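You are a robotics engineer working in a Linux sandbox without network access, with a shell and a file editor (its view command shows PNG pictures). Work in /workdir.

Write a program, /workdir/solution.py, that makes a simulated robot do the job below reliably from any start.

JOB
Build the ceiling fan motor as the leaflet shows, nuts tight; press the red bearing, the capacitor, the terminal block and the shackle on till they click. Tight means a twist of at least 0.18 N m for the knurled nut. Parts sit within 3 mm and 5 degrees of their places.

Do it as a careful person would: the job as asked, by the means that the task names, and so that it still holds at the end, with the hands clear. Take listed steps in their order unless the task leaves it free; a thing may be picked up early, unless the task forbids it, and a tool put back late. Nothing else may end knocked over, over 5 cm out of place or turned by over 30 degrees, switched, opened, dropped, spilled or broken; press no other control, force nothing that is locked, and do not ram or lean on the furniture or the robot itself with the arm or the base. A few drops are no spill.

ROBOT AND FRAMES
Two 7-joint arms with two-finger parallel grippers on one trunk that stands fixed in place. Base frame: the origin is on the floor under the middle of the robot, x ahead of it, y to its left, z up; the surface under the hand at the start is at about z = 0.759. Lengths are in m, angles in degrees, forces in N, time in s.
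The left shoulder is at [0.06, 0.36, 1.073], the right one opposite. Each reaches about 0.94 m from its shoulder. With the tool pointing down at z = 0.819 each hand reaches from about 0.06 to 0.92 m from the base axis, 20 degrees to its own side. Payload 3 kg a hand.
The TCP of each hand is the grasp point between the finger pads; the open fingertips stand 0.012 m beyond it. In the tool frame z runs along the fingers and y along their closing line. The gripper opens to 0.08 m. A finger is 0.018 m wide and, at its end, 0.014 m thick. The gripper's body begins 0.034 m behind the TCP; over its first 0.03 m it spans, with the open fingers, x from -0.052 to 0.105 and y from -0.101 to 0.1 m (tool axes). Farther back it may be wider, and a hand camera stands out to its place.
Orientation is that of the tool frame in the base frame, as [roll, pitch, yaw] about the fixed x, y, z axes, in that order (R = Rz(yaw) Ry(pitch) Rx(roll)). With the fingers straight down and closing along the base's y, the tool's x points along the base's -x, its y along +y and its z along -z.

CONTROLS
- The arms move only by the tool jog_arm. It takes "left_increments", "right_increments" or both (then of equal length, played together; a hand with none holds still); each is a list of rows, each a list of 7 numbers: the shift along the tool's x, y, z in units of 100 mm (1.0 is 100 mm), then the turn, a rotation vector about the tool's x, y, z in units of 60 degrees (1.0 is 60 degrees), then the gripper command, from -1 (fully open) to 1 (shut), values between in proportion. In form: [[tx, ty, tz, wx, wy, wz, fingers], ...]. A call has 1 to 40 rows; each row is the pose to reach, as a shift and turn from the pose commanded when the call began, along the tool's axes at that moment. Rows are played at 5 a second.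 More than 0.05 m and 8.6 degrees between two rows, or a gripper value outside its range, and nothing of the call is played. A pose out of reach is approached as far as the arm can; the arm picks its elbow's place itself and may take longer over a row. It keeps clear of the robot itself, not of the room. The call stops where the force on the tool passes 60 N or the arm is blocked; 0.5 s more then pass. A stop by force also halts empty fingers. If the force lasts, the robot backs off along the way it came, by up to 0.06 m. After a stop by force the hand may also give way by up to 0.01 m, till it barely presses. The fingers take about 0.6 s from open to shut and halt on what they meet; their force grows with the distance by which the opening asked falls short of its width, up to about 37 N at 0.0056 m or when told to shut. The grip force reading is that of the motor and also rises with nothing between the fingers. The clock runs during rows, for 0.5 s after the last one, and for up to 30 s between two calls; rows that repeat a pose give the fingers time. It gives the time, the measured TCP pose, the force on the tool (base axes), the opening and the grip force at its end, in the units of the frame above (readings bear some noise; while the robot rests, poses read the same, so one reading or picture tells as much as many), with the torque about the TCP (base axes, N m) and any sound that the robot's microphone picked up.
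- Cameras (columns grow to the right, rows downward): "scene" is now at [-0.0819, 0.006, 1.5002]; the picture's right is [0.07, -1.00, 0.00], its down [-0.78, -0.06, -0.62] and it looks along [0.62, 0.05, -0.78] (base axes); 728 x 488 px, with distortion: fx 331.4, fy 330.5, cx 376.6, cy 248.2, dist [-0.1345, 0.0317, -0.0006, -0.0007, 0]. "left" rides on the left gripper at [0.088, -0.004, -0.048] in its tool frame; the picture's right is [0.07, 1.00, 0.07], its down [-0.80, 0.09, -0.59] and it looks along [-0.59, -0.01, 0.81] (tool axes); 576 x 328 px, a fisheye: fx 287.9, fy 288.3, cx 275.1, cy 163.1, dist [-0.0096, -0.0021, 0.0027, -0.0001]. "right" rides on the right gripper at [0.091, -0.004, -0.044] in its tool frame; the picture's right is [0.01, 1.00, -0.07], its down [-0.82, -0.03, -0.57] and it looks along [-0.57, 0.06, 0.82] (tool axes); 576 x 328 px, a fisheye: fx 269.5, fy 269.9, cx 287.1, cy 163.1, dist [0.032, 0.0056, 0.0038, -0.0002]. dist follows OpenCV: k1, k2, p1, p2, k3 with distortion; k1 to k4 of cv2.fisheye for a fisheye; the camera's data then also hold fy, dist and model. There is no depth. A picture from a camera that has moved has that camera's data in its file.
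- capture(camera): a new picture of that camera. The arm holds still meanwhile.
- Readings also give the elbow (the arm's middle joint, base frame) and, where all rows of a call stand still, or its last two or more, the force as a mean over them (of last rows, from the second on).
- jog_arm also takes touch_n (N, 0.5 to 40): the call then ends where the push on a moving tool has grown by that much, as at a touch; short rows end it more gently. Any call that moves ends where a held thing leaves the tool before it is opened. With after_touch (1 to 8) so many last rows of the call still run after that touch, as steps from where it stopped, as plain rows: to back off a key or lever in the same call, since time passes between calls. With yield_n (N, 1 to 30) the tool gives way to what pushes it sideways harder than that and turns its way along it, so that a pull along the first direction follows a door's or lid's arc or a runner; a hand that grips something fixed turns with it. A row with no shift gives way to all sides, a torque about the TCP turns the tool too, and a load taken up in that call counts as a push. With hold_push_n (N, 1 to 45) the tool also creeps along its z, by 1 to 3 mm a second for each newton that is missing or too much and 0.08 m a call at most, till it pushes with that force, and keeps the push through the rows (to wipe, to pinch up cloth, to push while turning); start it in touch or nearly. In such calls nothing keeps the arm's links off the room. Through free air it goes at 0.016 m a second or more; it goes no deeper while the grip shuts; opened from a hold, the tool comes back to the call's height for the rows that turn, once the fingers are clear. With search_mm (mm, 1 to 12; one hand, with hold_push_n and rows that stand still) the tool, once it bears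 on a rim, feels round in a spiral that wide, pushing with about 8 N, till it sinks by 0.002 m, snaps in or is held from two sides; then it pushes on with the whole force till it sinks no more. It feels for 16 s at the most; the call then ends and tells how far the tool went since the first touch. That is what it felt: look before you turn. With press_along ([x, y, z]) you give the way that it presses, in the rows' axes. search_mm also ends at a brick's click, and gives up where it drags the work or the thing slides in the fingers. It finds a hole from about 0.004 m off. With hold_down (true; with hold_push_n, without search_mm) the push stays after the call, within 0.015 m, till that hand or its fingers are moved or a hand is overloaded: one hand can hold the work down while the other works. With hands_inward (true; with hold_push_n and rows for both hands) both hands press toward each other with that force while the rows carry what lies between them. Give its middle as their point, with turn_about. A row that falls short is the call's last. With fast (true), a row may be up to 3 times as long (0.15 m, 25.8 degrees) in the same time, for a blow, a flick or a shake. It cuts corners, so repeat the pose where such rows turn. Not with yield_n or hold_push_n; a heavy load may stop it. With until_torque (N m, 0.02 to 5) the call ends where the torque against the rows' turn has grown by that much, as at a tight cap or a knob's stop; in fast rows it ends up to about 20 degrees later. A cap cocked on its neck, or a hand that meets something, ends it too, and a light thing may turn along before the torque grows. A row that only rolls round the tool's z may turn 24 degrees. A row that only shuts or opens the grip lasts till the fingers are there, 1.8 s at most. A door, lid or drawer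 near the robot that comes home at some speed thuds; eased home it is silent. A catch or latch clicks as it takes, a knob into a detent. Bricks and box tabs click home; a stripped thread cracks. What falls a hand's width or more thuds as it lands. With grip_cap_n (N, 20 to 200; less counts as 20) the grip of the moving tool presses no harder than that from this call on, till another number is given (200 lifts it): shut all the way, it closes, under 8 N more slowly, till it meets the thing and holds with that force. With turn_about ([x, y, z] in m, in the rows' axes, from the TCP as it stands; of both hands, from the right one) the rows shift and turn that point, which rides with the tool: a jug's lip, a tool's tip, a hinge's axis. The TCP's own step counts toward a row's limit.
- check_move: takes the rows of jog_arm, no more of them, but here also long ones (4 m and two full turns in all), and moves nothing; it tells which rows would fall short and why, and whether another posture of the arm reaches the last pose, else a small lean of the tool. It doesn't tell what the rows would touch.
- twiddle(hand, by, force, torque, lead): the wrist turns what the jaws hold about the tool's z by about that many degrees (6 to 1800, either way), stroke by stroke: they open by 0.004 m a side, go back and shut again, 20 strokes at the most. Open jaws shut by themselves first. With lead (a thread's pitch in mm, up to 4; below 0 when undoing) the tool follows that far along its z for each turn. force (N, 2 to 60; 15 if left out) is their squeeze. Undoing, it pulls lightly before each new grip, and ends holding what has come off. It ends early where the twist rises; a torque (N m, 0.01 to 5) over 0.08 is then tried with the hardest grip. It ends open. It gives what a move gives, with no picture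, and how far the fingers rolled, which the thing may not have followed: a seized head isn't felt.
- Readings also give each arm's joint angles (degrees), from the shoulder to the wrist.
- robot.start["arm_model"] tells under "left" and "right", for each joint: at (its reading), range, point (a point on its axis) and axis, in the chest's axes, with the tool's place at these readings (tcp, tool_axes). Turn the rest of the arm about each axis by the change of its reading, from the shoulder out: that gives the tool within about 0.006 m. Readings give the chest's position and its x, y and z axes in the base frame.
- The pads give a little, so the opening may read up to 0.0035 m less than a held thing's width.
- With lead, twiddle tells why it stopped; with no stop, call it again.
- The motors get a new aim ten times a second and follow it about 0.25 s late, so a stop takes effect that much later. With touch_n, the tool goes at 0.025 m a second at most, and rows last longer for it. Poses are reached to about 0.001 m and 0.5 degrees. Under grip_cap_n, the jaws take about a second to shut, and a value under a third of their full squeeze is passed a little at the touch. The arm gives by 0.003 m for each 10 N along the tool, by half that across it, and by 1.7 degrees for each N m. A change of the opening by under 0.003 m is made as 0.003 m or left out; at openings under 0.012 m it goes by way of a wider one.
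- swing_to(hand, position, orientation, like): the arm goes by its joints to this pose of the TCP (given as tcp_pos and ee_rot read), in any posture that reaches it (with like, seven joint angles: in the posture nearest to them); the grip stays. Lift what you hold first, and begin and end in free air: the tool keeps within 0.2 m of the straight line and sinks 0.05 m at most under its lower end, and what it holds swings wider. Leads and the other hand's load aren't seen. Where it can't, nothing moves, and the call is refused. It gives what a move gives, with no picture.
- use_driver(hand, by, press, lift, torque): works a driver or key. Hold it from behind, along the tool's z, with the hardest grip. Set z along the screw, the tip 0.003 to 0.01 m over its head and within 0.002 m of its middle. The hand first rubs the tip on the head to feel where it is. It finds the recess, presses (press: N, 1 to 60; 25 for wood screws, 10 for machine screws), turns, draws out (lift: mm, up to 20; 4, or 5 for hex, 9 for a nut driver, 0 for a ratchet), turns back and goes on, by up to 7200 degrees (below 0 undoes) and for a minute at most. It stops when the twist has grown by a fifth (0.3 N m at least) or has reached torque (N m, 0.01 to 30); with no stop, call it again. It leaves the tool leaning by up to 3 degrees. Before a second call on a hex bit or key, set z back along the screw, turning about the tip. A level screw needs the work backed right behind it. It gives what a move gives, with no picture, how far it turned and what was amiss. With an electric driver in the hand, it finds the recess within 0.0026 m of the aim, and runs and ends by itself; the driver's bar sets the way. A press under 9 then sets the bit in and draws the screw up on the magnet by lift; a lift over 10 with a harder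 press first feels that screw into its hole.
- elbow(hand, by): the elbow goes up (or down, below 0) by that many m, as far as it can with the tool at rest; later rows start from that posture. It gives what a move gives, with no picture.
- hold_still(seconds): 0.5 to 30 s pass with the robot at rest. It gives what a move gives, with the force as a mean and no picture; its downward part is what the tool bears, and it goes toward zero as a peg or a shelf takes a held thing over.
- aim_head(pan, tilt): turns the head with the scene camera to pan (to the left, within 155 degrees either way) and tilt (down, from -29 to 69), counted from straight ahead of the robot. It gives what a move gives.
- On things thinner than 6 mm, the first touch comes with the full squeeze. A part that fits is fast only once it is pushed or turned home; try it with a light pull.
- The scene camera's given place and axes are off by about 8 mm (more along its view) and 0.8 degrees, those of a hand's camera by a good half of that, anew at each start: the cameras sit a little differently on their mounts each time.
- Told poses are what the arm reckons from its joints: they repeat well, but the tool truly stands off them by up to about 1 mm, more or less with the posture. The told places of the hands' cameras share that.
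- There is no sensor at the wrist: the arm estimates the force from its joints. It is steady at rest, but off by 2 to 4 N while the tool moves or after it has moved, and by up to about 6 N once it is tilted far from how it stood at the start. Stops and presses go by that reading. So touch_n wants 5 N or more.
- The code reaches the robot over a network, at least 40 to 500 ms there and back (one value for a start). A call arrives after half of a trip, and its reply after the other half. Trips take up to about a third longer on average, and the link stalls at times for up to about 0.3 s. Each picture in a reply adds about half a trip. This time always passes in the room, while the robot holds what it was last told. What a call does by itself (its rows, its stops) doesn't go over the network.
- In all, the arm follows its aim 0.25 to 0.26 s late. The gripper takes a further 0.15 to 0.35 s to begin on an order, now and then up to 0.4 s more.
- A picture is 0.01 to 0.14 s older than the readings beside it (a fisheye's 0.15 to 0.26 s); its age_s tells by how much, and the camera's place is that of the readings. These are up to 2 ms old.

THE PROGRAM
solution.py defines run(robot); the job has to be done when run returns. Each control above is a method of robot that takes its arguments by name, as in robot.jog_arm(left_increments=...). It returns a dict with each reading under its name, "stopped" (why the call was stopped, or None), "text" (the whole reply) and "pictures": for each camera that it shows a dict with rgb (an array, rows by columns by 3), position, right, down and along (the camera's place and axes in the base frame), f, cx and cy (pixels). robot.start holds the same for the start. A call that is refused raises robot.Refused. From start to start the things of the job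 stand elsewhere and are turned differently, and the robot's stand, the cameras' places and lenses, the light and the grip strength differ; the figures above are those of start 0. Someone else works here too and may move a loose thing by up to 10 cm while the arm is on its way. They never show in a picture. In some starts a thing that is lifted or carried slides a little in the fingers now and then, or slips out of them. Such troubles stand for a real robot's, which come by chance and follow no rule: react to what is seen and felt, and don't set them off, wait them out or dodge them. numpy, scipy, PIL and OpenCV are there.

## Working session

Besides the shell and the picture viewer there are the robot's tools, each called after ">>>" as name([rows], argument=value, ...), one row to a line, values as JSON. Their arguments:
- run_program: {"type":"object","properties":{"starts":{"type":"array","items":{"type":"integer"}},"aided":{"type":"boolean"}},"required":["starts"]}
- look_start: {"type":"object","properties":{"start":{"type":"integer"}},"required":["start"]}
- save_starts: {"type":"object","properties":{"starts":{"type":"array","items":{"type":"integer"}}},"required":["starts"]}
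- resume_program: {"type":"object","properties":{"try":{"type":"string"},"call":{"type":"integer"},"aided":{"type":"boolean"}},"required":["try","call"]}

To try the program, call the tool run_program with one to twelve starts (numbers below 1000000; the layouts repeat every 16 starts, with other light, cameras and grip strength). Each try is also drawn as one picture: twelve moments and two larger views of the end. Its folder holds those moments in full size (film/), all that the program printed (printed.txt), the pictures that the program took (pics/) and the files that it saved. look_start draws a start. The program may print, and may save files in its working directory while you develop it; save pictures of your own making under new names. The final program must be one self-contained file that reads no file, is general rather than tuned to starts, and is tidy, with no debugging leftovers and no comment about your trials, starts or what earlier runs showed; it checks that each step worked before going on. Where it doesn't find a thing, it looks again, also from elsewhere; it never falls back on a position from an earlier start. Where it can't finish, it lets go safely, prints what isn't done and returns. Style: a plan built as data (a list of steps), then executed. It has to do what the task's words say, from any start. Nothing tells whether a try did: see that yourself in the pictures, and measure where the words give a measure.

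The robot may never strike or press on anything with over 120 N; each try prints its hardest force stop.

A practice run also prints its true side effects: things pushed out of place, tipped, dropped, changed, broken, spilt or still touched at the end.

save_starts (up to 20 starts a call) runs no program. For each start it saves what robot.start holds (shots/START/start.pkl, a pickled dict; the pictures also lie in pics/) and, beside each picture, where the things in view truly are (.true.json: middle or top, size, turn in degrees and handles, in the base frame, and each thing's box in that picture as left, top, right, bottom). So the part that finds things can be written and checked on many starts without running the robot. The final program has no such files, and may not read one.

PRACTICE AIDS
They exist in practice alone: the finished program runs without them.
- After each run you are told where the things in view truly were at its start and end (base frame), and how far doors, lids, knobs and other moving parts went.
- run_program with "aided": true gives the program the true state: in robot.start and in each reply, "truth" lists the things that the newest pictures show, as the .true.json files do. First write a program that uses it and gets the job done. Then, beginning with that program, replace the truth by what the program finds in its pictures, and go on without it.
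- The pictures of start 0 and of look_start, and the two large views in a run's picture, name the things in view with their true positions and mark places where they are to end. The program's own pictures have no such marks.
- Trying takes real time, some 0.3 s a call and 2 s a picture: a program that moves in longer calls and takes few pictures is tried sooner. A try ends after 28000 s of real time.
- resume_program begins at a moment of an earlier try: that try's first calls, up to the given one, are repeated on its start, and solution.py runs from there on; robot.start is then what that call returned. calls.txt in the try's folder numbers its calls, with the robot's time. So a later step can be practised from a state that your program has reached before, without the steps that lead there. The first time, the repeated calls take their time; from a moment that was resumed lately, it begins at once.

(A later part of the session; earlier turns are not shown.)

View /workdir/v/sc0.png

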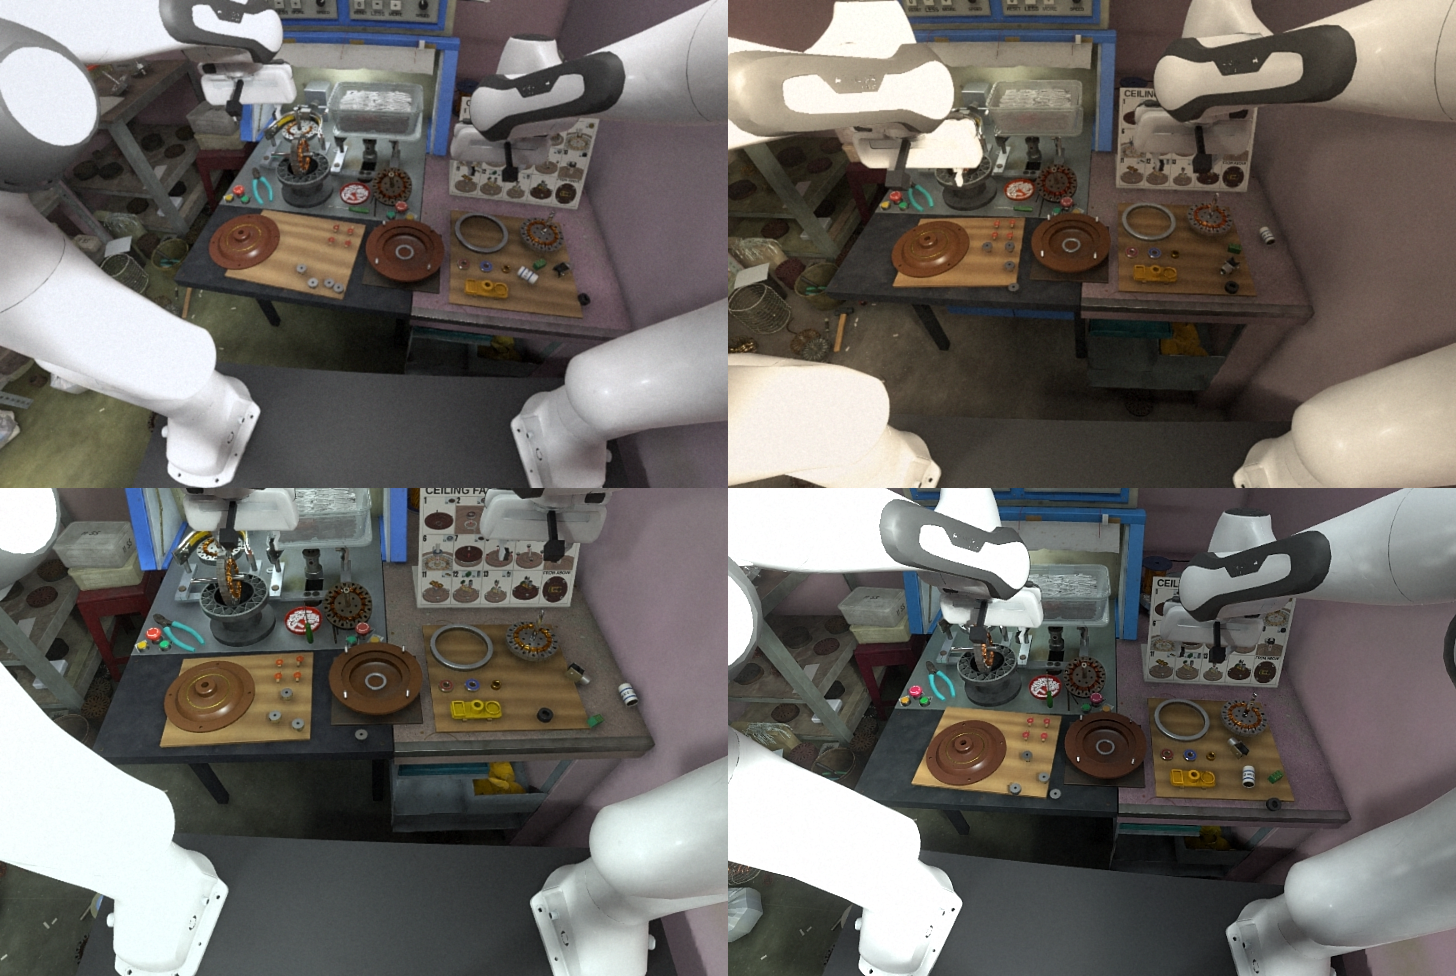

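View /workdir/v/s0.png

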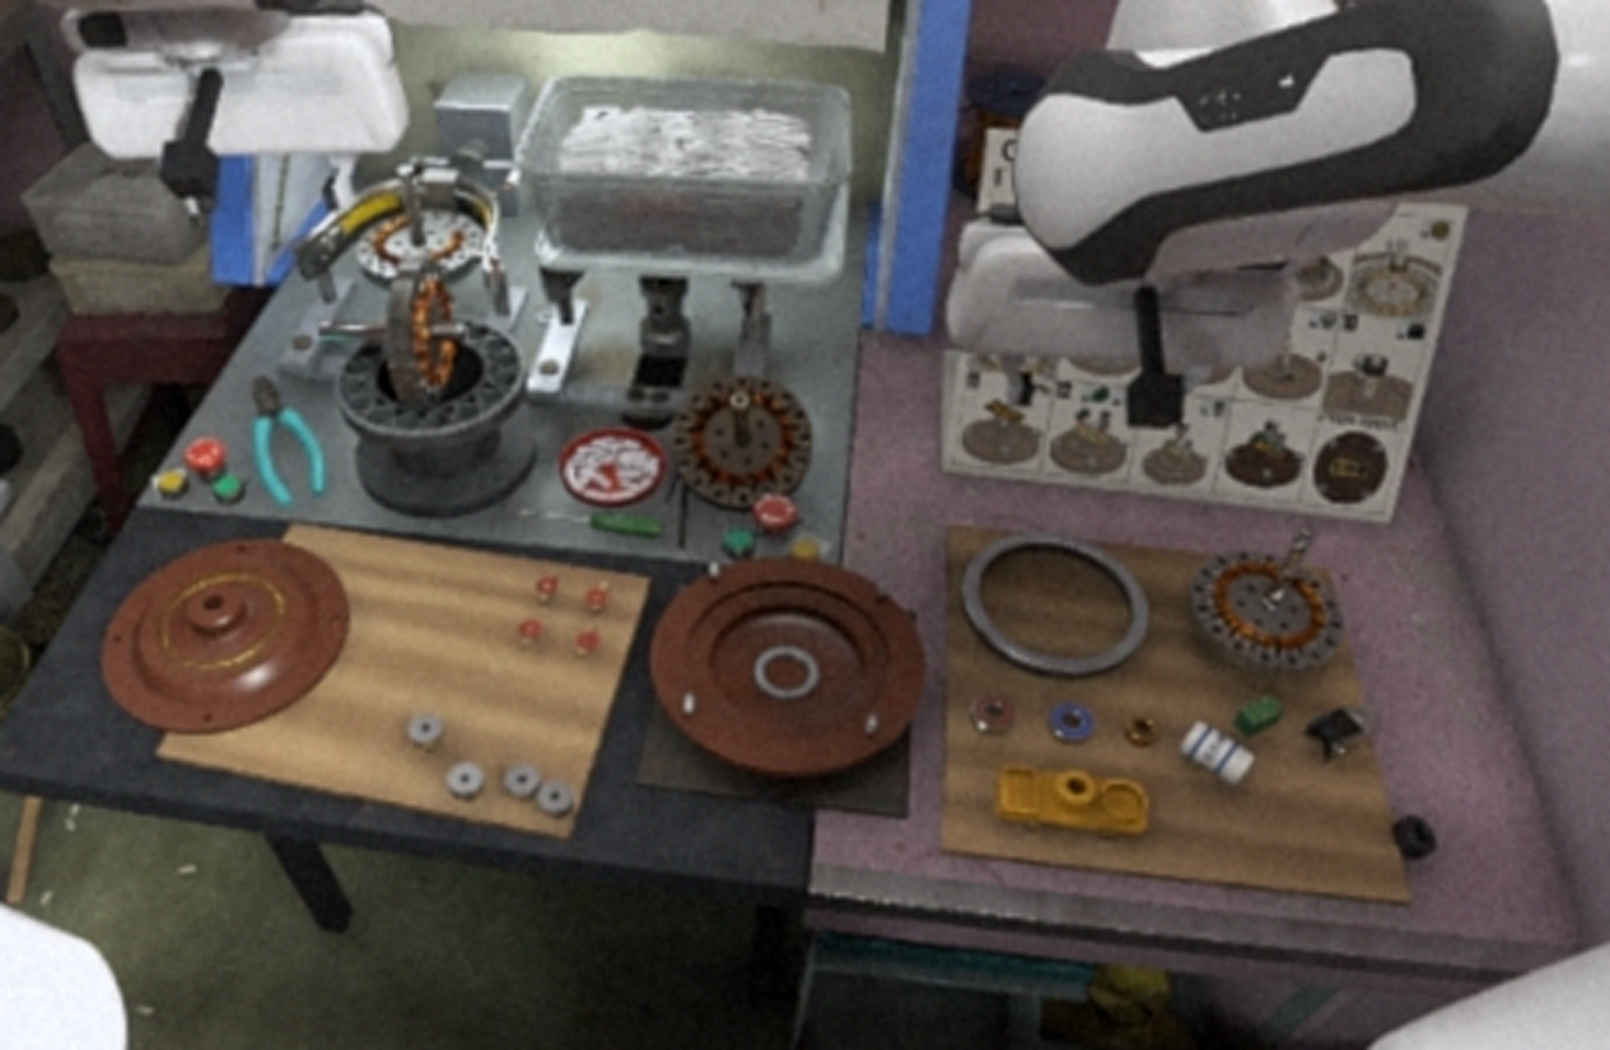

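View /workdir/v/r0.png

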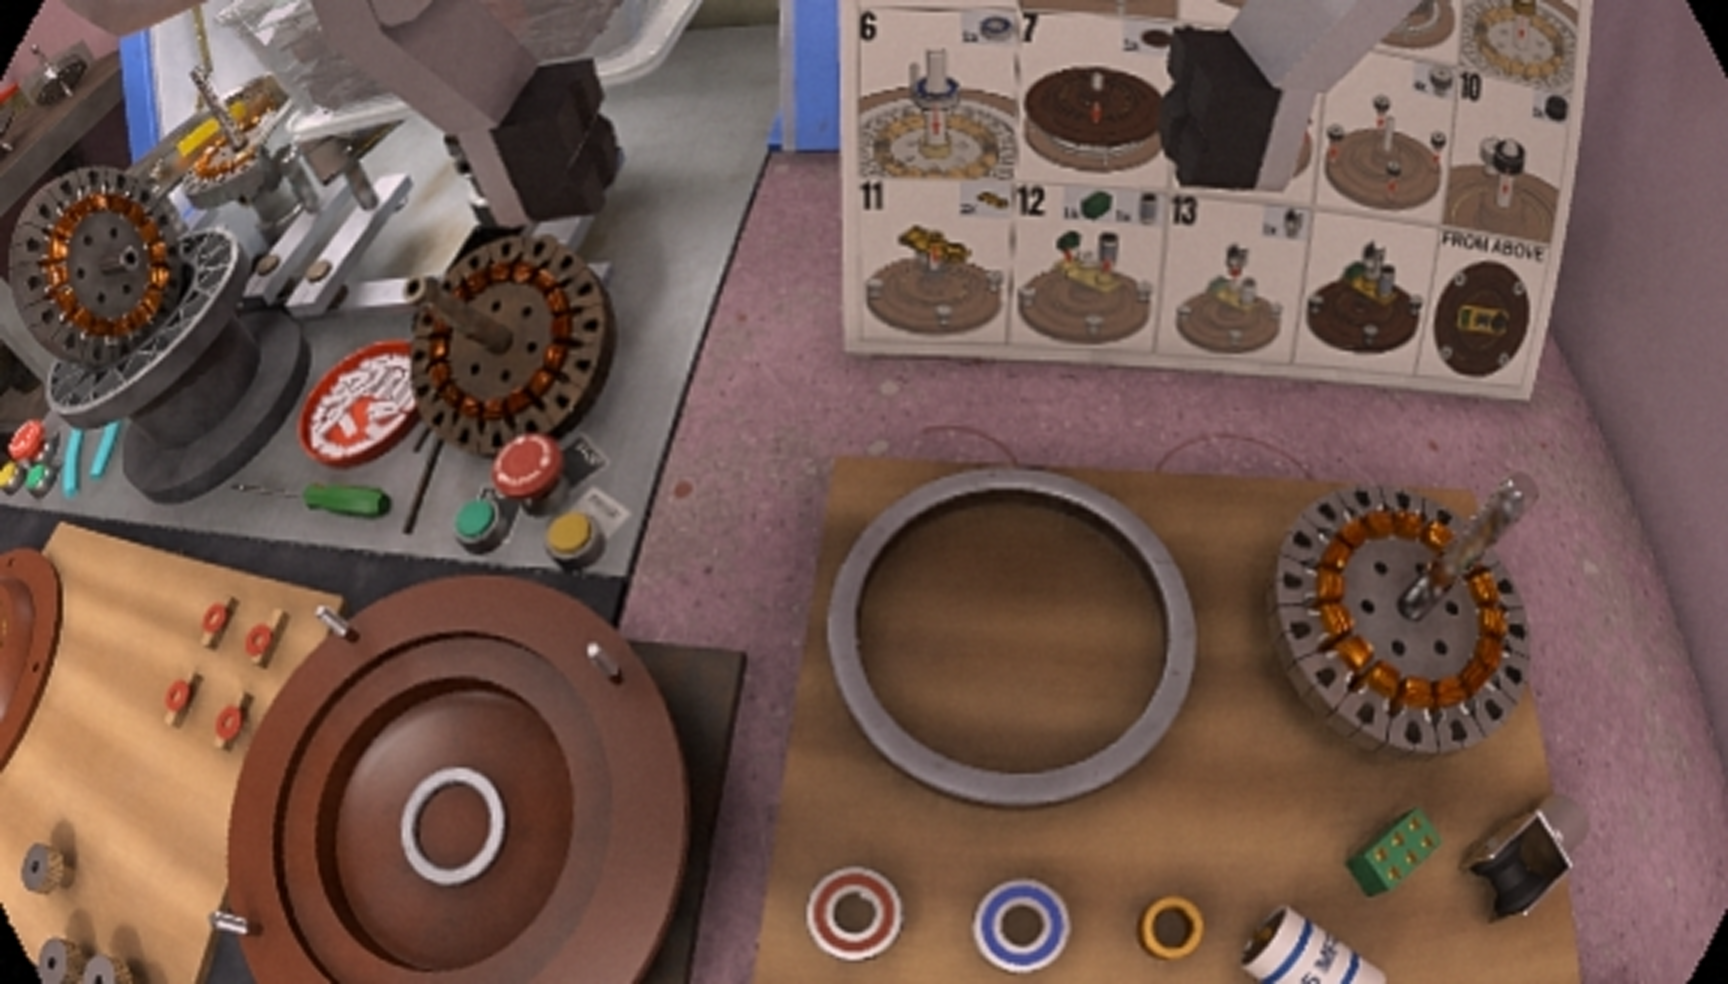

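```bash
cd /workdir; cat > geo.py <<'E'
import numpy as np, cv2
def camR(p): return np.array([p['right'],p['down'],p['along']],float)
def project(p,P):
    P=np.asarray(P,float); sh=P.shape[:-1]
    c=(P.reshape(-1,3)-np.asarray(p['position']))@camR(p).T
    d=np.asarray(p['dist'],float)
    if p['model']=='fisheye':
        r=np.hypot(c[:,0],c[:,1])+1e-12; th=np.arctan2(r,c[:,2]); t2=th*th
        td=th*(1+t2*(d[0]+t2*(d[1]+t2*(d[2]+t2*d[3]))))
        x=c[:,0]/r*td; y=c[:,1]/r*td
    else:
        x0=c[:,0]/c[:,2]; y0=c[:,1]/c[:,2]; r2=x0*x0+y0*y0
        k=1+r2*(d[0]+r2*(d[1]+r2*d[4]))
        x=x0*k+2*d[2]*x0*y0+d[3]*(r2+2*x0*x0); y=y0*k+d[2]*(r2+2*y0*y0)+2*d[3]*x0*y0
    return np.stack([p['f']*x+p['cx'],p['fy']*y+p['cy']],-1).reshape(*sh,2)
def rays(p,uv):
    uv=np.asarray(uv,float); sh=uv.shape[:-1]; uv=uv.reshape(-1,2)
    x=(uv[:,0]-p['cx'])/p['f']; y=(uv[:,1]-p['cy'])/p['fy']; d=np.asarray(p['dist'],float)
    if p['model']=='fisheye':
        td=np.hypot(x,y)+1e-12; th=td.copy()
        for _ in range(12):
            t2=th*th; th=td/(1+t2*(d[0]+t2*(d[1]+t2*(d[2]+t2*d[3]))))
        c=np.stack([x/td*np.sin(th),y/td*np.sin(th),np.cos(th)],-1)
    else:
        K=np.array([[p['f'],0,p['cx']],[0,p['fy'],p['cy']],[0,0,1]])
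        q=cv2.undistortPointsIter(uv.reshape(-1,1,2),K,d,None,None,(3,50,1e-9)).reshape(-1,2)
        c=np.c_[q,np.ones(len(q))]; c/=np.linalg.norm(c,axis=1)[:,None]
    return (c@camR(p)).reshape(*sh,3)
def onplane(p,uv,z):
    r=rays(p,uv); o=np.asarray(p['position']); t=(z-o[2])/r[...,2]
    return o+r*t[...,None]
def ortho(p,x0,x1,y0,y1,z,res):
    xs=np.arange(x1,x0,-res); ys=np.arange(y1,y0,-res)
    X,Y=np.meshgrid(xs,ys,indexing='ij')
    uv=project(p,np.stack([X,Y,np.full_like(X,z)],-1)).astype(np.float32)
    return cv2.remap(p['rgb'],uv[...,0],uv[...,1],cv2.INTER_CUBIC)
E
python3 -c "
import pickle,cv2,numpy as np,json
from geo import *
for g in range(2):
  ims=[]
  for s in range(8*g,8*g+8):
    d=pickle.load(open(f'shots/{s}/start.pkl','rb'))
    im=ortho(d['pictures']['scene'],0.2,0.8,-0.75,0.7,0.77,0.0016)[:,:,::-1].copy()
    cv2.putText(im,str(s),(10,30),0,1,(0,255,255),2)
    ims.append(im)
  cv2.imwrite(f'v/sc{g}.png',np.vstack([np.hstack(ims[i:i+2]) for i in range(0,8,2)]))
for s in range(16):
  T={}
  for c in ['scene','left','right']:
    for t in json.load(open(f'shots/{s}/pics/000_{c}.true.json'))['things']:
      T[(t['name'],tuple(t['centre']))]=t
  print('--',s)
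  for k in sorted(T):
    t=T[k]
    if 'washer' in t['name'] or 'nut' in t['name']: 
      if t['tilt']==0: continue
    if s<4 or t['tilt']!=0 or t['name'] in ('upper motor cover','capacitor carrier'): print(t['name'],t['centre'],t['size'],t['yaw'],t['tilt'],t['foot_top_z'])
"
```

```text
-- 0
black nylon collar [0.357, -0.503, 0.771] [0.032, 0.032, 0.014] -64.0 21 [0.757, 0.786]
blue sealed bearing [0.449, -0.255, 0.773] [0.035, 0.035, 0.01] -96.0 0 [0.768, 0.778]
brass spacer [0.443, -0.31, 0.773] [0.023, 0.023, 0.011] -96.0 0 [0.768, 0.779]
capacitor carrier [0.377, -0.243, 0.786] [0.108, 0.042, 0.021] -96.0 0 [0.776, 0.797]
red sealed bearing [0.455, -0.195, 0.773] [0.035, 0.035, 0.01] -96.0 0 [0.768, 0.778]
rewound stator [0.555, -0.429, 0.828] [0.127, 0.127, 0.119] -96.0 0 [0.768, 0.887]
rotor ring [0.569, -0.259, 0.776] [0.152, 0.152, 0.016] -96.0 0 [0.768, 0.784]
upper motor cover [0.51, 0.423, 0.787] [0.206, 0.206, 0.038] -36.0 0 [0.768, 0.806]
-- 1
black nylon collar [0.469, -0.348, 0.776] [0.032, 0.032, 0.014] -173.0 0 [0.769, 0.783]
blue sealed bearing [0.578, -0.169, 0.774] [0.035, 0.035, 0.01] -92.0 0 [0.769, 0.779]
brass spacer [0.577, -0.224, 0.774] [0.023, 0.023, 0.011] -92.0 0 [0.769, 0.78]
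capacitor carrier [0.505, -0.162, 0.787] [0.108, 0.042, 0.021] -92.0 0 [0.777, 0.798]
red sealed bearing [0.58, -0.109, 0.774] [0.035, 0.035, 0.01] -92.0 0 [0.769, 0.779]
rewound stator [0.696, -0.336, 0.829] [0.127, 0.127, 0.119] -92.0 0 [0.769, 0.888]
rotor ring [0.698, -0.165, 0.777] [0.152, 0.152, 0.016] -92.0 0 [0.769, 0.785]
upper motor cover [0.59, 0.433, 0.788] [0.206, 0.206, 0.038] -87.0 0 [0.769, 0.807]
-- 2
black nylon collar [0.446, -0.352, 0.775] [0.032, 0.032, 0.014] -88.0 0 [0.768, 0.782]
blue sealed bearing [0.524, -0.2, 0.773] [0.035, 0.035, 0.01] -86.0 0 [0.768, 0.778]
brass spacer [0.528, -0.255, 0.773] [0.023, 0.023, 0.011] -86.0 0 [0.768, 0.779]
capacitor carrier [0.451, -0.2, 0.786] [0.108, 0.042, 0.021] -86.0 0 [0.776, 0.797]
red sealed bearing [0.521, -0.14, 0.773] [0.035, 0.035, 0.01] -86.0 0 [0.768, 0.778]
rewound stator [0.658, -0.355, 0.828] [0.127, 0.127, 0.119] -86.0 0 [0.768, 0.887]
rotor ring [0.644, -0.185, 0.776] [0.152, 0.152, 0.016] -86.0 0 [0.768, 0.784]
upper motor cover [0.479, 0.397, 0.787] [0.206, 0.206, 0.038] 138.0 0 [0.768, 0.806]
-- 3
black nylon collar [0.347, -0.41, 0.764] [0.032, 0.032, 0.014] 163.0 20 [0.75, 0.777]
blue sealed bearing [0.469, -0.217, 0.766] [0.035, 0.035, 0.01] -87.0 0 [0.761, 0.771]
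brass spacer [0.472, -0.272, 0.767] [0.023, 0.023, 0.011] -87.0 0 [0.761, 0.772]
capacitor carrier [0.396, -0.216, 0.78] [0.108, 0.042, 0.021] -87.0 0 [0.769, 0.79]
red sealed bearing [0.466, -0.157, 0.766] [0.035, 0.035, 0.01] -87.0 0 [0.761, 0.771]
rewound stator [0.601, -0.373, 0.821] [0.127, 0.127, 0.119] -87.0 0 [0.762, 0.881]
rotor ring [0.589, -0.202, 0.769] [0.152, 0.152, 0.016] -87.0 0 [0.761, 0.777]
upper motor cover [0.425, 0.361, 0.781] [0.206, 0.206, 0.038] 157.0 0 [0.762, 0.8]
-- 4
capacitor carrier [0.397, -0.153, 0.786] [0.108, 0.042, 0.021] -91.0 0 [0.776, 0.797]
upper motor cover [0.469, 0.43, 0.787] [0.206, 0.206, 0.038] 66.0 0 [0.768, 0.806]
-- 5
capacitor carrier [0.481, -0.285, 0.778] [0.108, 0.042, 0.021] -90.0 0 [0.768, 0.789]
upper motor cover [0.547, 0.272, 0.778] [0.206, 0.206, 0.038] 56.0 0 [0.759, 0.797]
-- 6
black nylon collar [0.327, -0.316, 0.771] [0.032, 0.032, 0.014] 7.0 30 [0.757, 0.786]
capacitor carrier [0.368, -0.204, 0.785] [0.108, 0.042, 0.021] -85.0 0 [0.774, 0.795]
upper motor cover [0.343, 0.379, 0.785] [0.206, 0.206, 0.038] 120.0 0 [0.766, 0.804]
-- 7
capacitor carrier [0.362, -0.262, 0.778] [0.108, 0.042, 0.021] -93.0 0 [0.767, 0.788]
upper motor cover [0.434, 0.312, 0.779] [0.206, 0.206, 0.038] 158.0 0 [0.76, 0.798]
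-- 8
capacitor carrier [0.356, -0.152, 0.781] [0.108, 0.042, 0.021] -91.0 0 [0.771, 0.792]
upper motor cover [0.447, 0.432, 0.782] [0.206, 0.206, 0.038] -113.0 0 [0.763, 0.801]
-- 9
capacitor carrier [0.406, -0.216, 0.796] [0.108, 0.042, 0.021] -96.0 0 [0.785, 0.806]
upper motor cover [0.56, 0.339, 0.797] [0.206, 0.206, 0.038] -144.0 0 [0.778, 0.816]
-- 10
capacitor carrier [0.359, -0.148, 0.796] [0.108, 0.042, 0.021] -84.0 0 [0.785, 0.806]
upper motor cover [0.36, 0.443, 0.797] [0.206, 0.206, 0.038] 87.0 0 [0.778, 0.816]
-- 11
capacitor carrier [0.498, -0.192, 0.789] [0.108, 0.042, 0.021] -95.0 0 [0.778, 0.799]
upper motor cover [0.597, 0.475, 0.79] [0.206, 0.206, 0.038] -72.0 0 [0.771, 0.809]
-- 12
black nylon collar [0.371, -0.465, 0.779] [0.032, 0.032, 0.014] -165.0 20 [0.766, 0.792]
capacitor carrier [0.347, -0.202, 0.795] [0.108, 0.042, 0.021] -91.0 0 [0.784, 0.805]
upper motor cover [0.406, 0.404, 0.795] [0.206, 0.206, 0.038] -130.0 0 [0.776, 0.814]
-- 13
capacitor carrier [0.372, -0.2, 0.791] [0.108, 0.042, 0.021] -87.0 0 [0.78, 0.801]
upper motor cover [0.4, 0.368, 0.791] [0.206, 0.206, 0.038] -82.0 0 [0.772, 0.81]
-- 14
capacitor carrier [0.445, -0.208, 0.792] [0.108, 0.042, 0.021] -84.0 0 [0.782, 0.803]
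upper motor cover [0.438, 0.441, 0.792] [0.206, 0.206, 0.038] -23.0 0 [0.773, 0.811]
-- 15
capacitor carrier [0.426, -0.214, 0.791] [0.108, 0.042, 0.021] -83.0 0 [0.78, 0.801]
upper motor cover [0.382, 0.423, 0.791] [0.206, 0.206, 0.038] -65.0 0 [0.772, 0.81]
```

View /workdir/v/sc0.png

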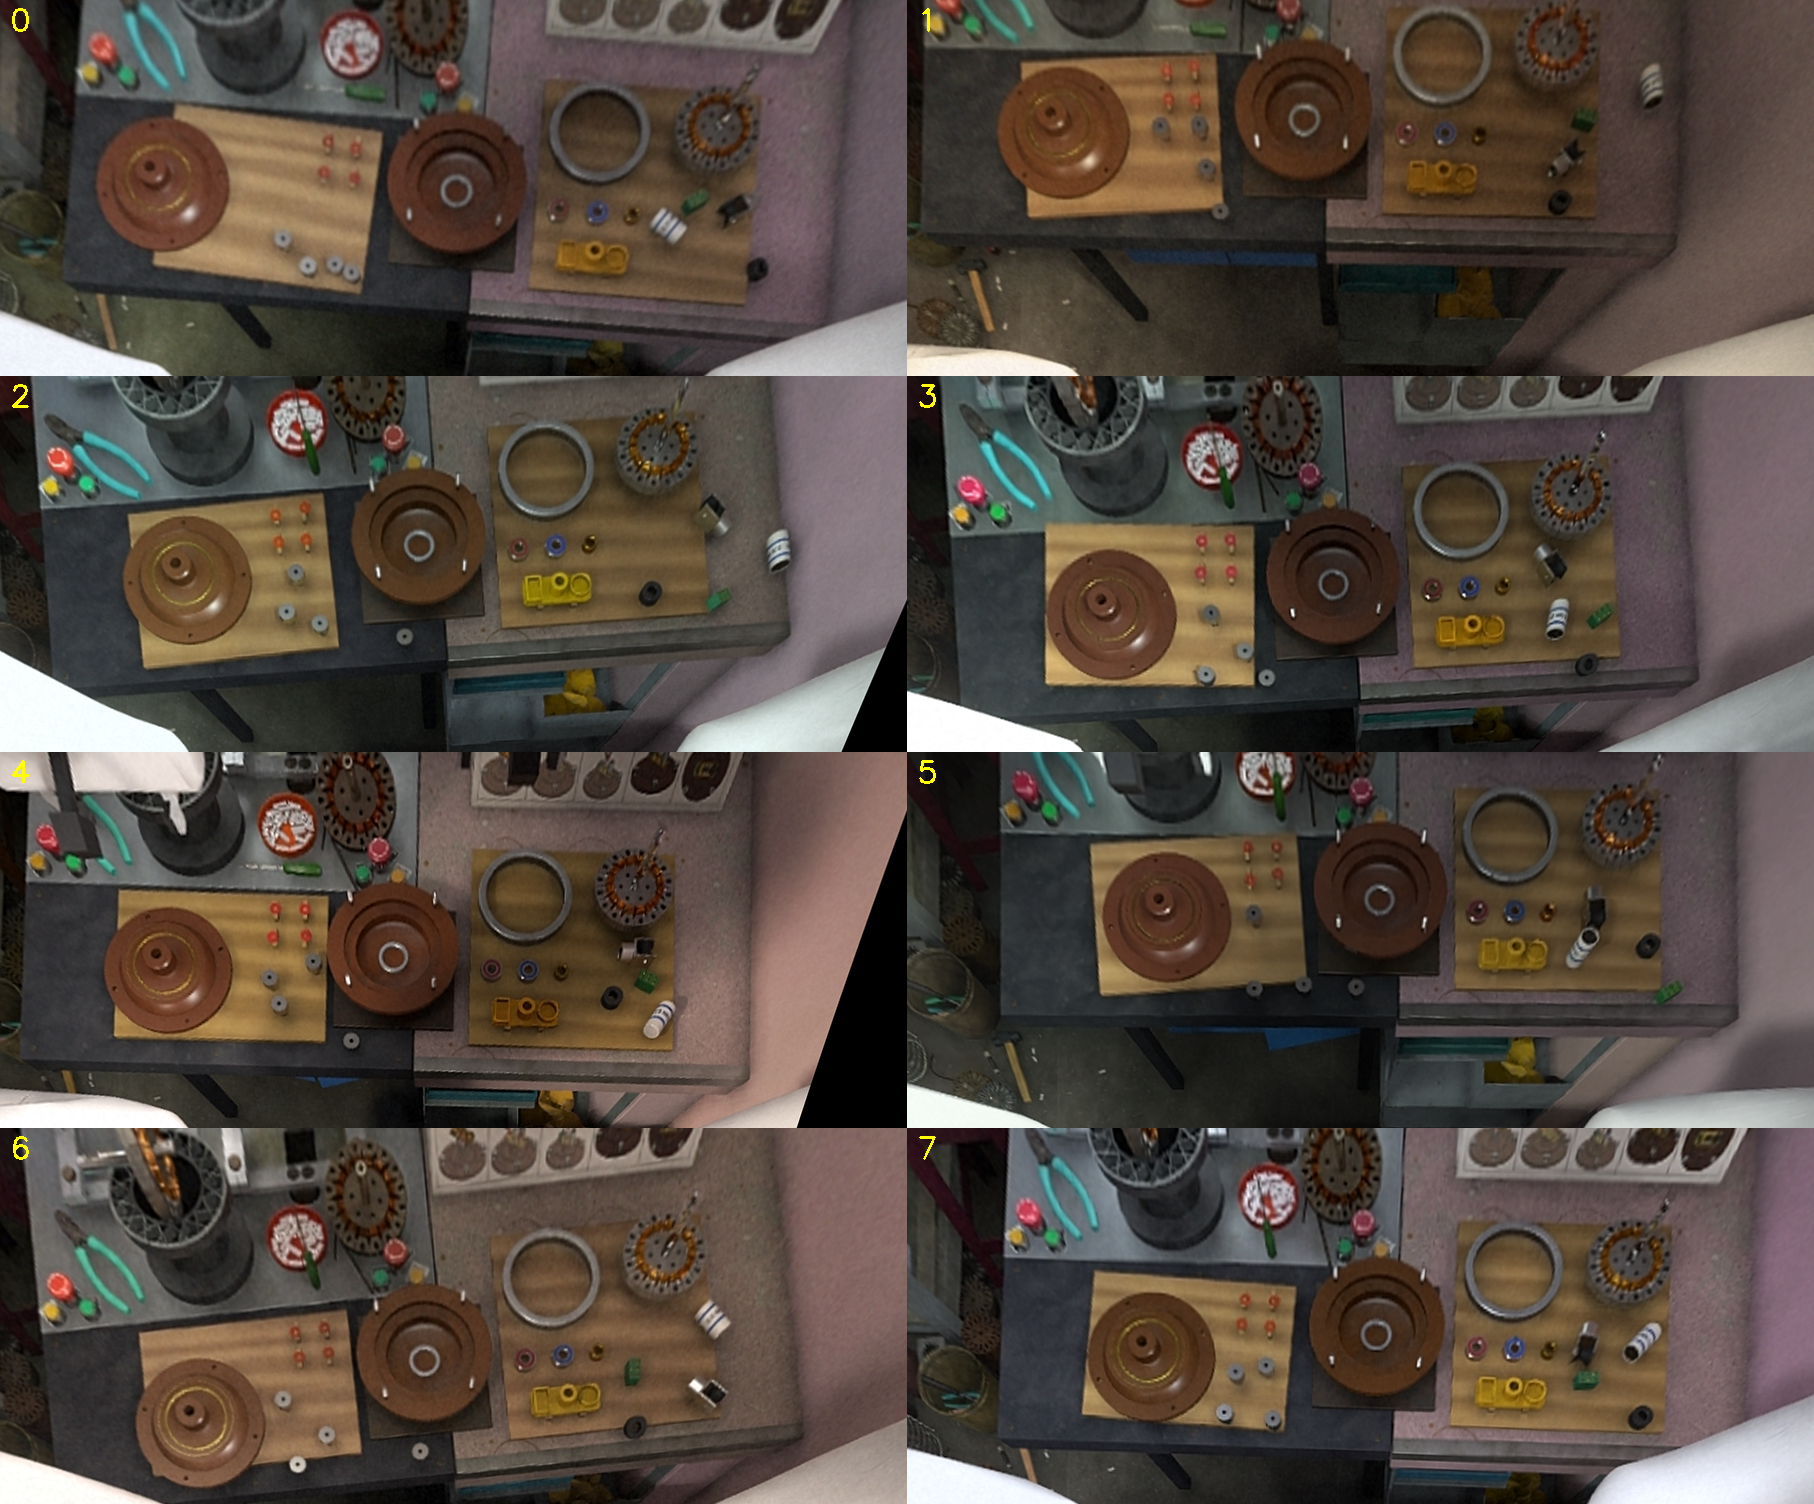

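View /workdir/v/sc1.png

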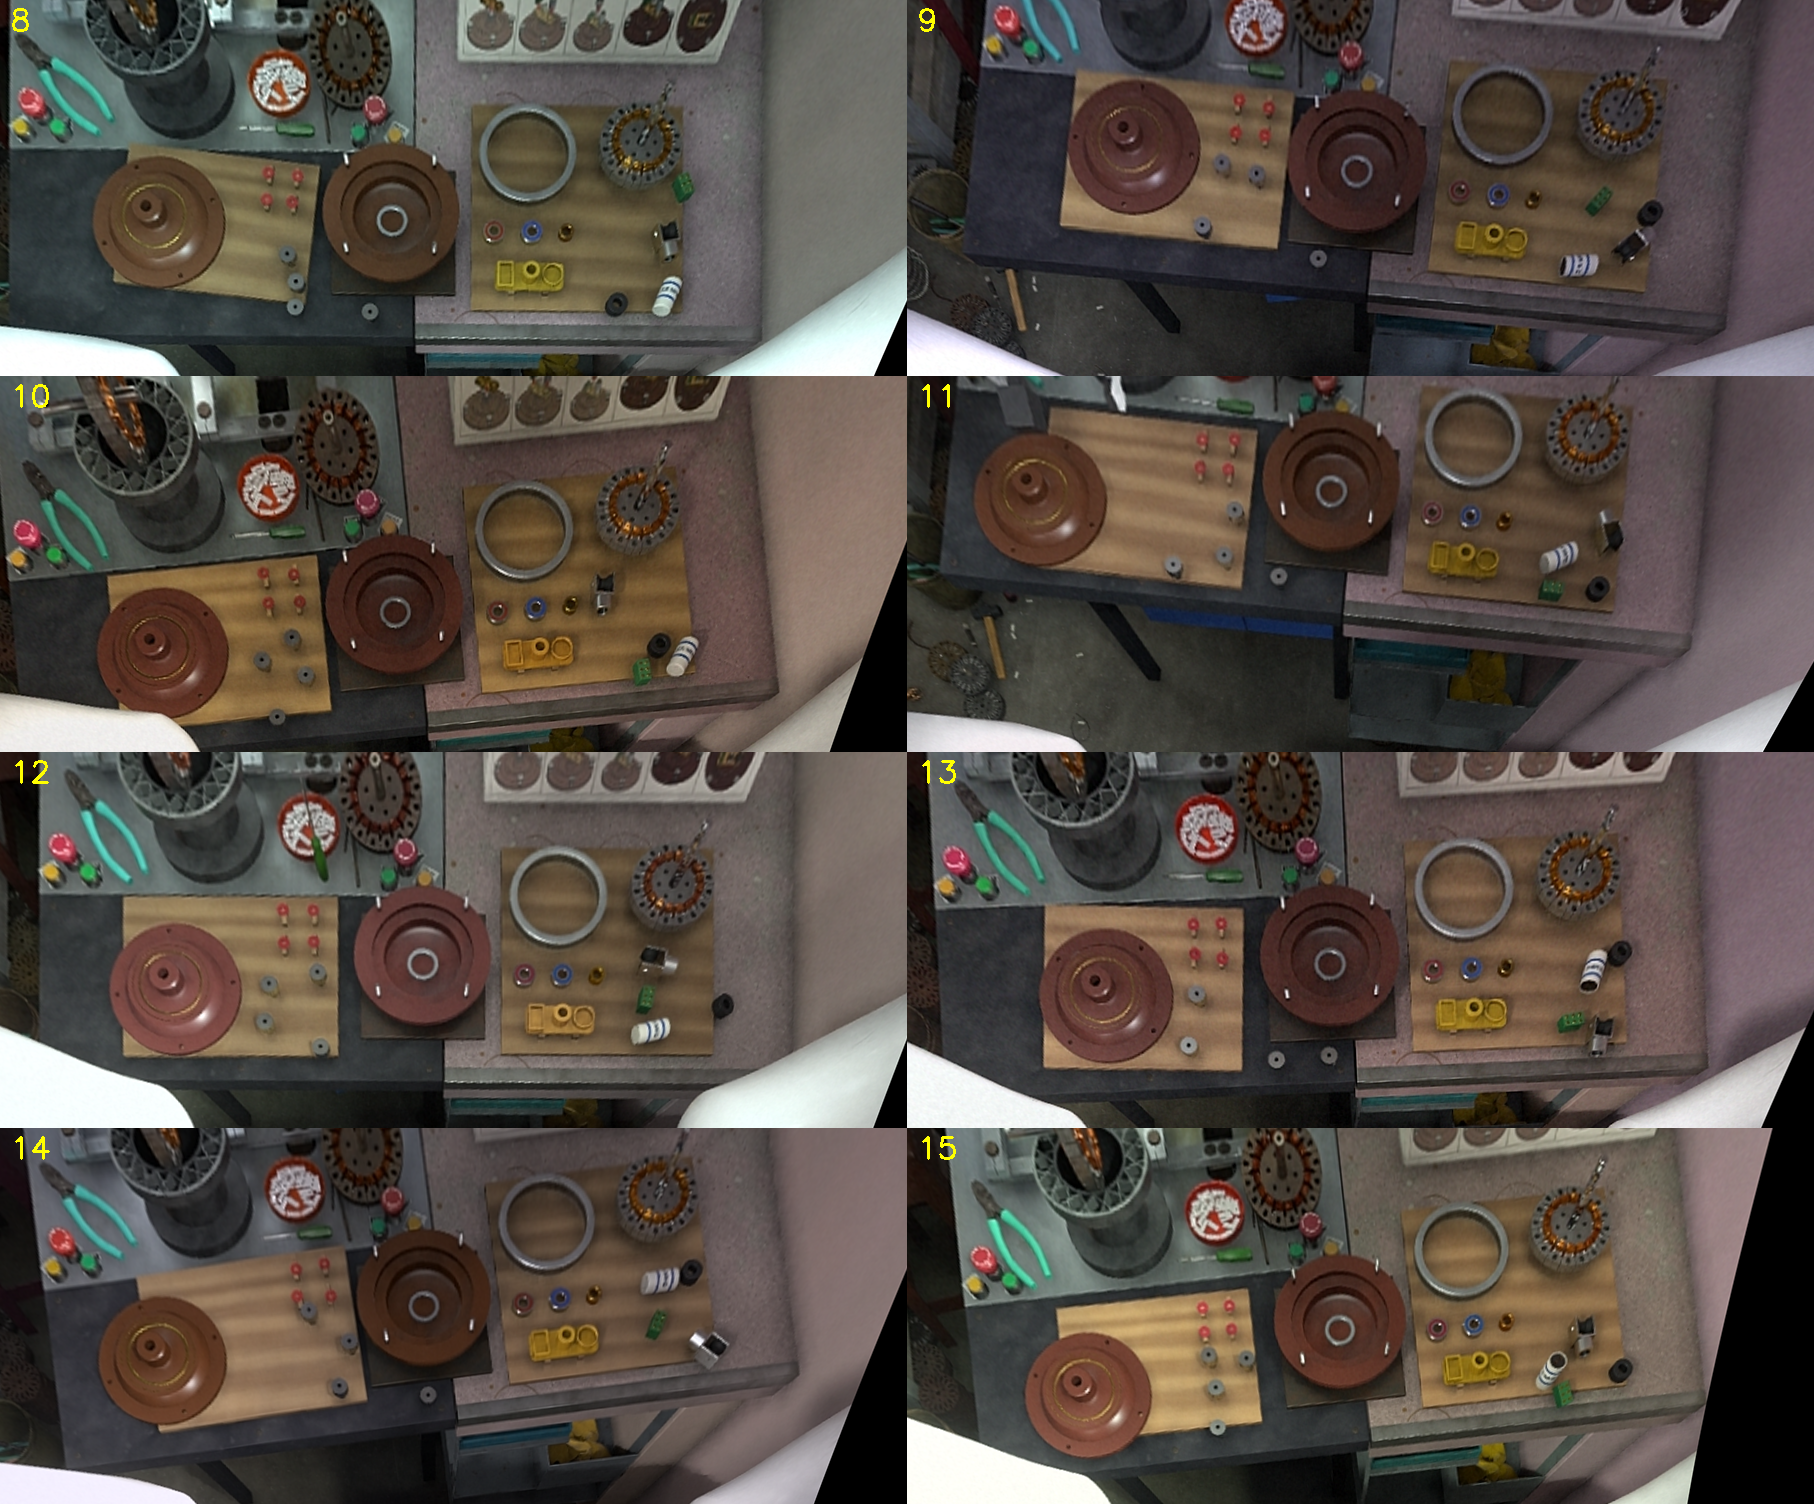

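```bash
cd /workdir; mkdir -p src; cat > src/base0.py <<'E'
import numpy as np, cv2, pickle
from scipy.spatial.transform import Rotation as Rot
def Rz(a): return Rot.from_euler('z',a,degrees=True).as_matrix()
def Ry(a): return Rot.from_euler('y',a,degrees=True).as_matrix()
def Rx(a): return Rot.from_euler('x',a,degrees=True).as_matrix()
DOWN=np.diag([-1.,1,-1])
class Arm:
    def __init__(s,robot,hand):
        s.r=robot; s.h=hand; s.upd(robot.start); s.cp=s.p.copy(); s.cR=s.R.copy(); s.g=1-2*s.gap/0.08
        s.g=max(-1,s.g)
    def upd(s,o):
        s.o=o; h=s.h
        s.p=np.array(o[h+'_tcp_pos']); s.R=Rot.from_euler('xyz',o[h+'_ee_rot'],degrees=True).as_matrix()
        s.f=np.array(o[h+'_force']); s.gap=o[h+'_finger_gap']
    def move(s,p=None,R=None,gap=None,step=0.045,hold=0,**kw):
        p=s.cp if p is None else np.array(p,float); R=s.cR if R is None else R
        if gap is not None: s.g=float(np.clip(1-2*gap/0.08,-1,1))
        d=s.cR.T@(p-s.cp); w=Rot.from_matrix(s.cR.T@R).as_rotvec(degrees=True)
        n=int(max(1,np.ceil(np.linalg.norm(d)/step),np.ceil(np.linalg.norm(w)/8)))
        rows=[[*(d*i/n*10),*(w*i/n/60),s.g] for i in list(range(1,n+1))+[n]*hold]
        o=s.r.jog_arm(**{s.h+'_increments':[[float(x) for x in r] for r in rows]},**kw); s.upd(o)
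        if o['stopped'] or 'hold_push_n' in kw or 'yield_n' in kw: s.cp=s.p.copy(); s.cR=s.R.copy()
        else: s.cp=p.copy(); s.cR=R.copy()
        return o
    def cap(s):
        return s.r.capture(camera=s.h)['pictures'][s.h]
E
cat src/base0.py - > solution.py <<'E'
def run(robot):
    print([a for a in dir(robot) if not a.startswith('_')])
    A=Arm(robot,'right')
    o=A.move([0.62,-0.42,1.0],Rz(-6)@Ry(-30)@DOWN)
    print(o['text']); print({k:v for k,v in o.items() if k not in('text','pictures')}); print(list(o['pictures']))
    o=robot.capture(camera='right'); print(o['text']); print(list(o))
    for z in (1.02,0.93):
      for y in (-0.33,-0.42,-0.51):
        A.move([0.69+(y+0.42)*0.1+(z-0.93)*0.3,y,z],Rz(-6)@Ry(-35)@DOWN); A.cap()
    A.move([0.55,-0.4,1.0],DOWN)
    for p in ([0.45,-0.42,0.87],[0.39,-0.26,0.85],[0.46,-0.25,0.83]):
        A.move(p,DOWN); A.cap()
    A.move([0.46,-0.25,0.93],DOWN)
    A.move([0.50,-0.03,0.90],DOWN); A.cap()
    A.move([0.46,-0.25,0.98],DOWN)
    B=Arm(robot,'left')
    for p in ([0.51,0.42,0.92],[0.54,0.17,0.88],[0.38,0.17,0.85]):
        B.move(p,DOWN); B.cap()
E
```

```text
(no output)
```

>>> run_program(starts=[0], aided=true)

```text
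start 0: the program ran to its end; ended at 41 s after 31 calls; force stops 0; side effects: none; picture: runs/002_start0/film.png
truly, at the start (base frame, m): rotor ring middle [0.569, -0.259, 0.776], turned -96.0 degrees; rewound stator middle [0.555, -0.429, 0.828], turned -96.0 degrees; brass spacer middle [0.443, -0.31, 0.773], turned -96.0 degrees; blue sealed bearing middle [0.449, -0.255, 0.773], turned -96.0 degrees; upper motor cover middle [0.51, 0.423, 0.787], turned -36.0 degrees; red fibre washer middle [0.567, 0.161, 0.777], turned 171.0 degrees; red fibre washer middle [0.557, 0.118, 0.777], turned -160.0 degrees; red fibre washer middle [0.52, 0.168, 0.777], turned 171.0 degrees; red fibre washer middle [0.51, 0.12, 0.777], turned -15.0 degrees; black nylon collar middle [0.357, -0.503, 0.771], turned -64.0 degrees; capacitor carrier middle [0.377, -0.243, 0.786], turned -96.0 degrees; red sealed bearing middle [0.455, -0.195, 0.773], turned -96.0 degrees; knurled nut middle [0.409, 0.229, 0.779], turned 176.0 degrees; knurled nut middle [0.355, 0.126, 0.779], turned 67.0 degrees; knurled nut middle [0.367, 0.192, 0.779], turned -47.0 degrees; knurled nut middle [0.368, 0.151, 0.779], turned -144.0 degrees
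truly, at the end (base frame, m): rotor ring middle [0.569, -0.259, 0.776], turned -96.0 degrees; rewound stator middle [0.555, -0.429, 0.828], turned -96.0 degrees; brass spacer middle [0.443, -0.31, 0.773], turned -96.0 degrees; blue sealed bearing middle [0.449, -0.255, 0.773], turned -96.0 degrees; upper motor cover middle [0.51, 0.423, 0.787], turned -36.0 degrees; red fibre washer middle [0.567, 0.161, 0.777], turned 171.0 degrees; red fibre washer middle [0.557, 0.118, 0.777], turned -160.0 degrees; red fibre washer middle [0.52, 0.168, 0.777], turned 171.0 degrees; red fibre washer middle [0.51, 0.12, 0.777], turned -15.0 degrees; black nylon collar middle [0.357, -0.503, 0.771], turned -64.0 degrees; capacitor carrier middle [0.377, -0.243, 0.786], turned -96.0 degrees; red sealed bearing middle [0.455, -0.195, 0.773], turned -96.0 degrees; knurled nut middle [0.409, 0.229, 0.779], turned 176.0 degrees; knurled nut middle [0.355, 0.126, 0.779], turned 67.0 degrees; knurled nut middle [0.367, 0.192, 0.779], turned -47.0 degrees; knurled nut middle [0.368, 0.151, 0.779], turned -144.0 degrees
 -0.0001], [-0.0002, 0.0001, 1.0]], 'head pan, tilt': [4.1, 51.3], 'truth': [{'name': 'rotor ring', 'centre': [0.569, -0.259, 0.776], 'size': [0.152, 0.152, 0.016], 'yaw': -96.0, 'tilt': 0, 'foot_top_z': [0.768, 0.784]}, {'name': 'rewound stator', 'centre': [0.555, -0.429, 0.828], 'size': [0.127, 0.127, 0.119], 'yaw': -96.0, 'tilt': 0, 'foot_top_z': [0.768, 0.887]}, {'name': 'brass spacer', 'centre': [0.443, -0.31, 0.773], 'size': [0.023, 0.023, 0.011], 'yaw': -96.0, 'tilt': 0, 'foot_top_z': [0.768, 0.779]}, {'name': 'blue sealed bearing', 'centre': [0.449, -0.255, 0.773], 'size': [0.035, 0.035, 0.01], 'yaw': -96.0, 'tilt': 0, 'foot_top_z': [0.768, 0.778]}, {'name': 'upper motor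 cover', 'centre': [0.51, 0.423, 0.787], 'size': [0.206, 0.206, 0.038], 'yaw': -36.0, 'tilt': 0, 'foot_top_z': [0.768, 0.806]}, {'name': 'red fibre washer', 'centre': [0.567, 0.161, 0.777], 'size': [0.018, 0.018, 0.002], 'yaw': 171.0, 'tilt': 0, 'foot_top_z': [0.776, 0.778]}, {'name': 'red fibre washer', 'centre': [0.557, 0.118, 0.777], 'size': [0.018, 0.018, 0.002], 'yaw': -160.0, 'tilt': 0, 'foot_top_z': [0.776, 0.778]}, {'name': 'red fibre washer', 'centre': [0.52, 0.168, 0.777], 'size': [0.018, 0.018, 0.002], 'yaw': 171.0, 'tilt': 0, 'foot_top_z': [0.776, 0.778]}, {'name': 'red fibre washer', 'centre': [0.51, 0.12, 0.777], 'size': [0.018, 0.018, 0.002], 'yaw': -15.0, 'tilt': 0, 'foot_top_z': [0.776, 0.778]}, {'name': 'black nylon collar', 'centre': [0.357, -0.503, 0.771], 'size': [0.032, 0.032, 0.014], 'yaw': -64.0, 'tilt': 21, 'foot_top_z': [0.757, 0.786]}, {'name': 'capacitor carrier', 'centre': [0.377, -0.243, 0.786], 'size': [0.108, 0.042, 0.021], 'yaw': -96.0, 'tilt': 0, 'foot_top_z': [0.776, 0.797]}, {'name': 'red sealed bearing', 'centre': [0.455, -0.195, 0.773], 'size': [0.035, 0.035, 0.01], 'yaw': -96.0, 'tilt': 0, 'foot_top_z': [0.768, 0.778]}, {'name': 'knurled nut', 'centre': [0.409, 0.229, 0.779], 'size': [0.026, 0.026, 0.023], 'yaw': 176.0, 'tilt': 0, 'foot_top_z': [0.768, 0.791]}, {'name': 'knurled nut', 'centre': [0.355, 0.126, 0.779], 'size': [0.026, 0.026, 0.023], 'yaw': 67.0, 'tilt': 0, 'foot_top_z': [0.768, 0.791]}, {'name': 'knurled nut', 'centre': [0.367, 0.192, 0.779], 'size': [0.026, 0.026, 0.023], 'yaw': -47.0, 'tilt': 0, 'foot_top_z': [0.768, 0.791]}, {'name': 'knurled nut', 'centre': [0.368, 0.151, 0.779], 'size': [0.026, 0.026, 0.023], 'yaw': -144.0, 'tilt': 0, 'foot_top_z': [0.768, 0.791]}]}
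[]
taken
['stopped', 'text', 'taken', 'truth', 'pictures']
```

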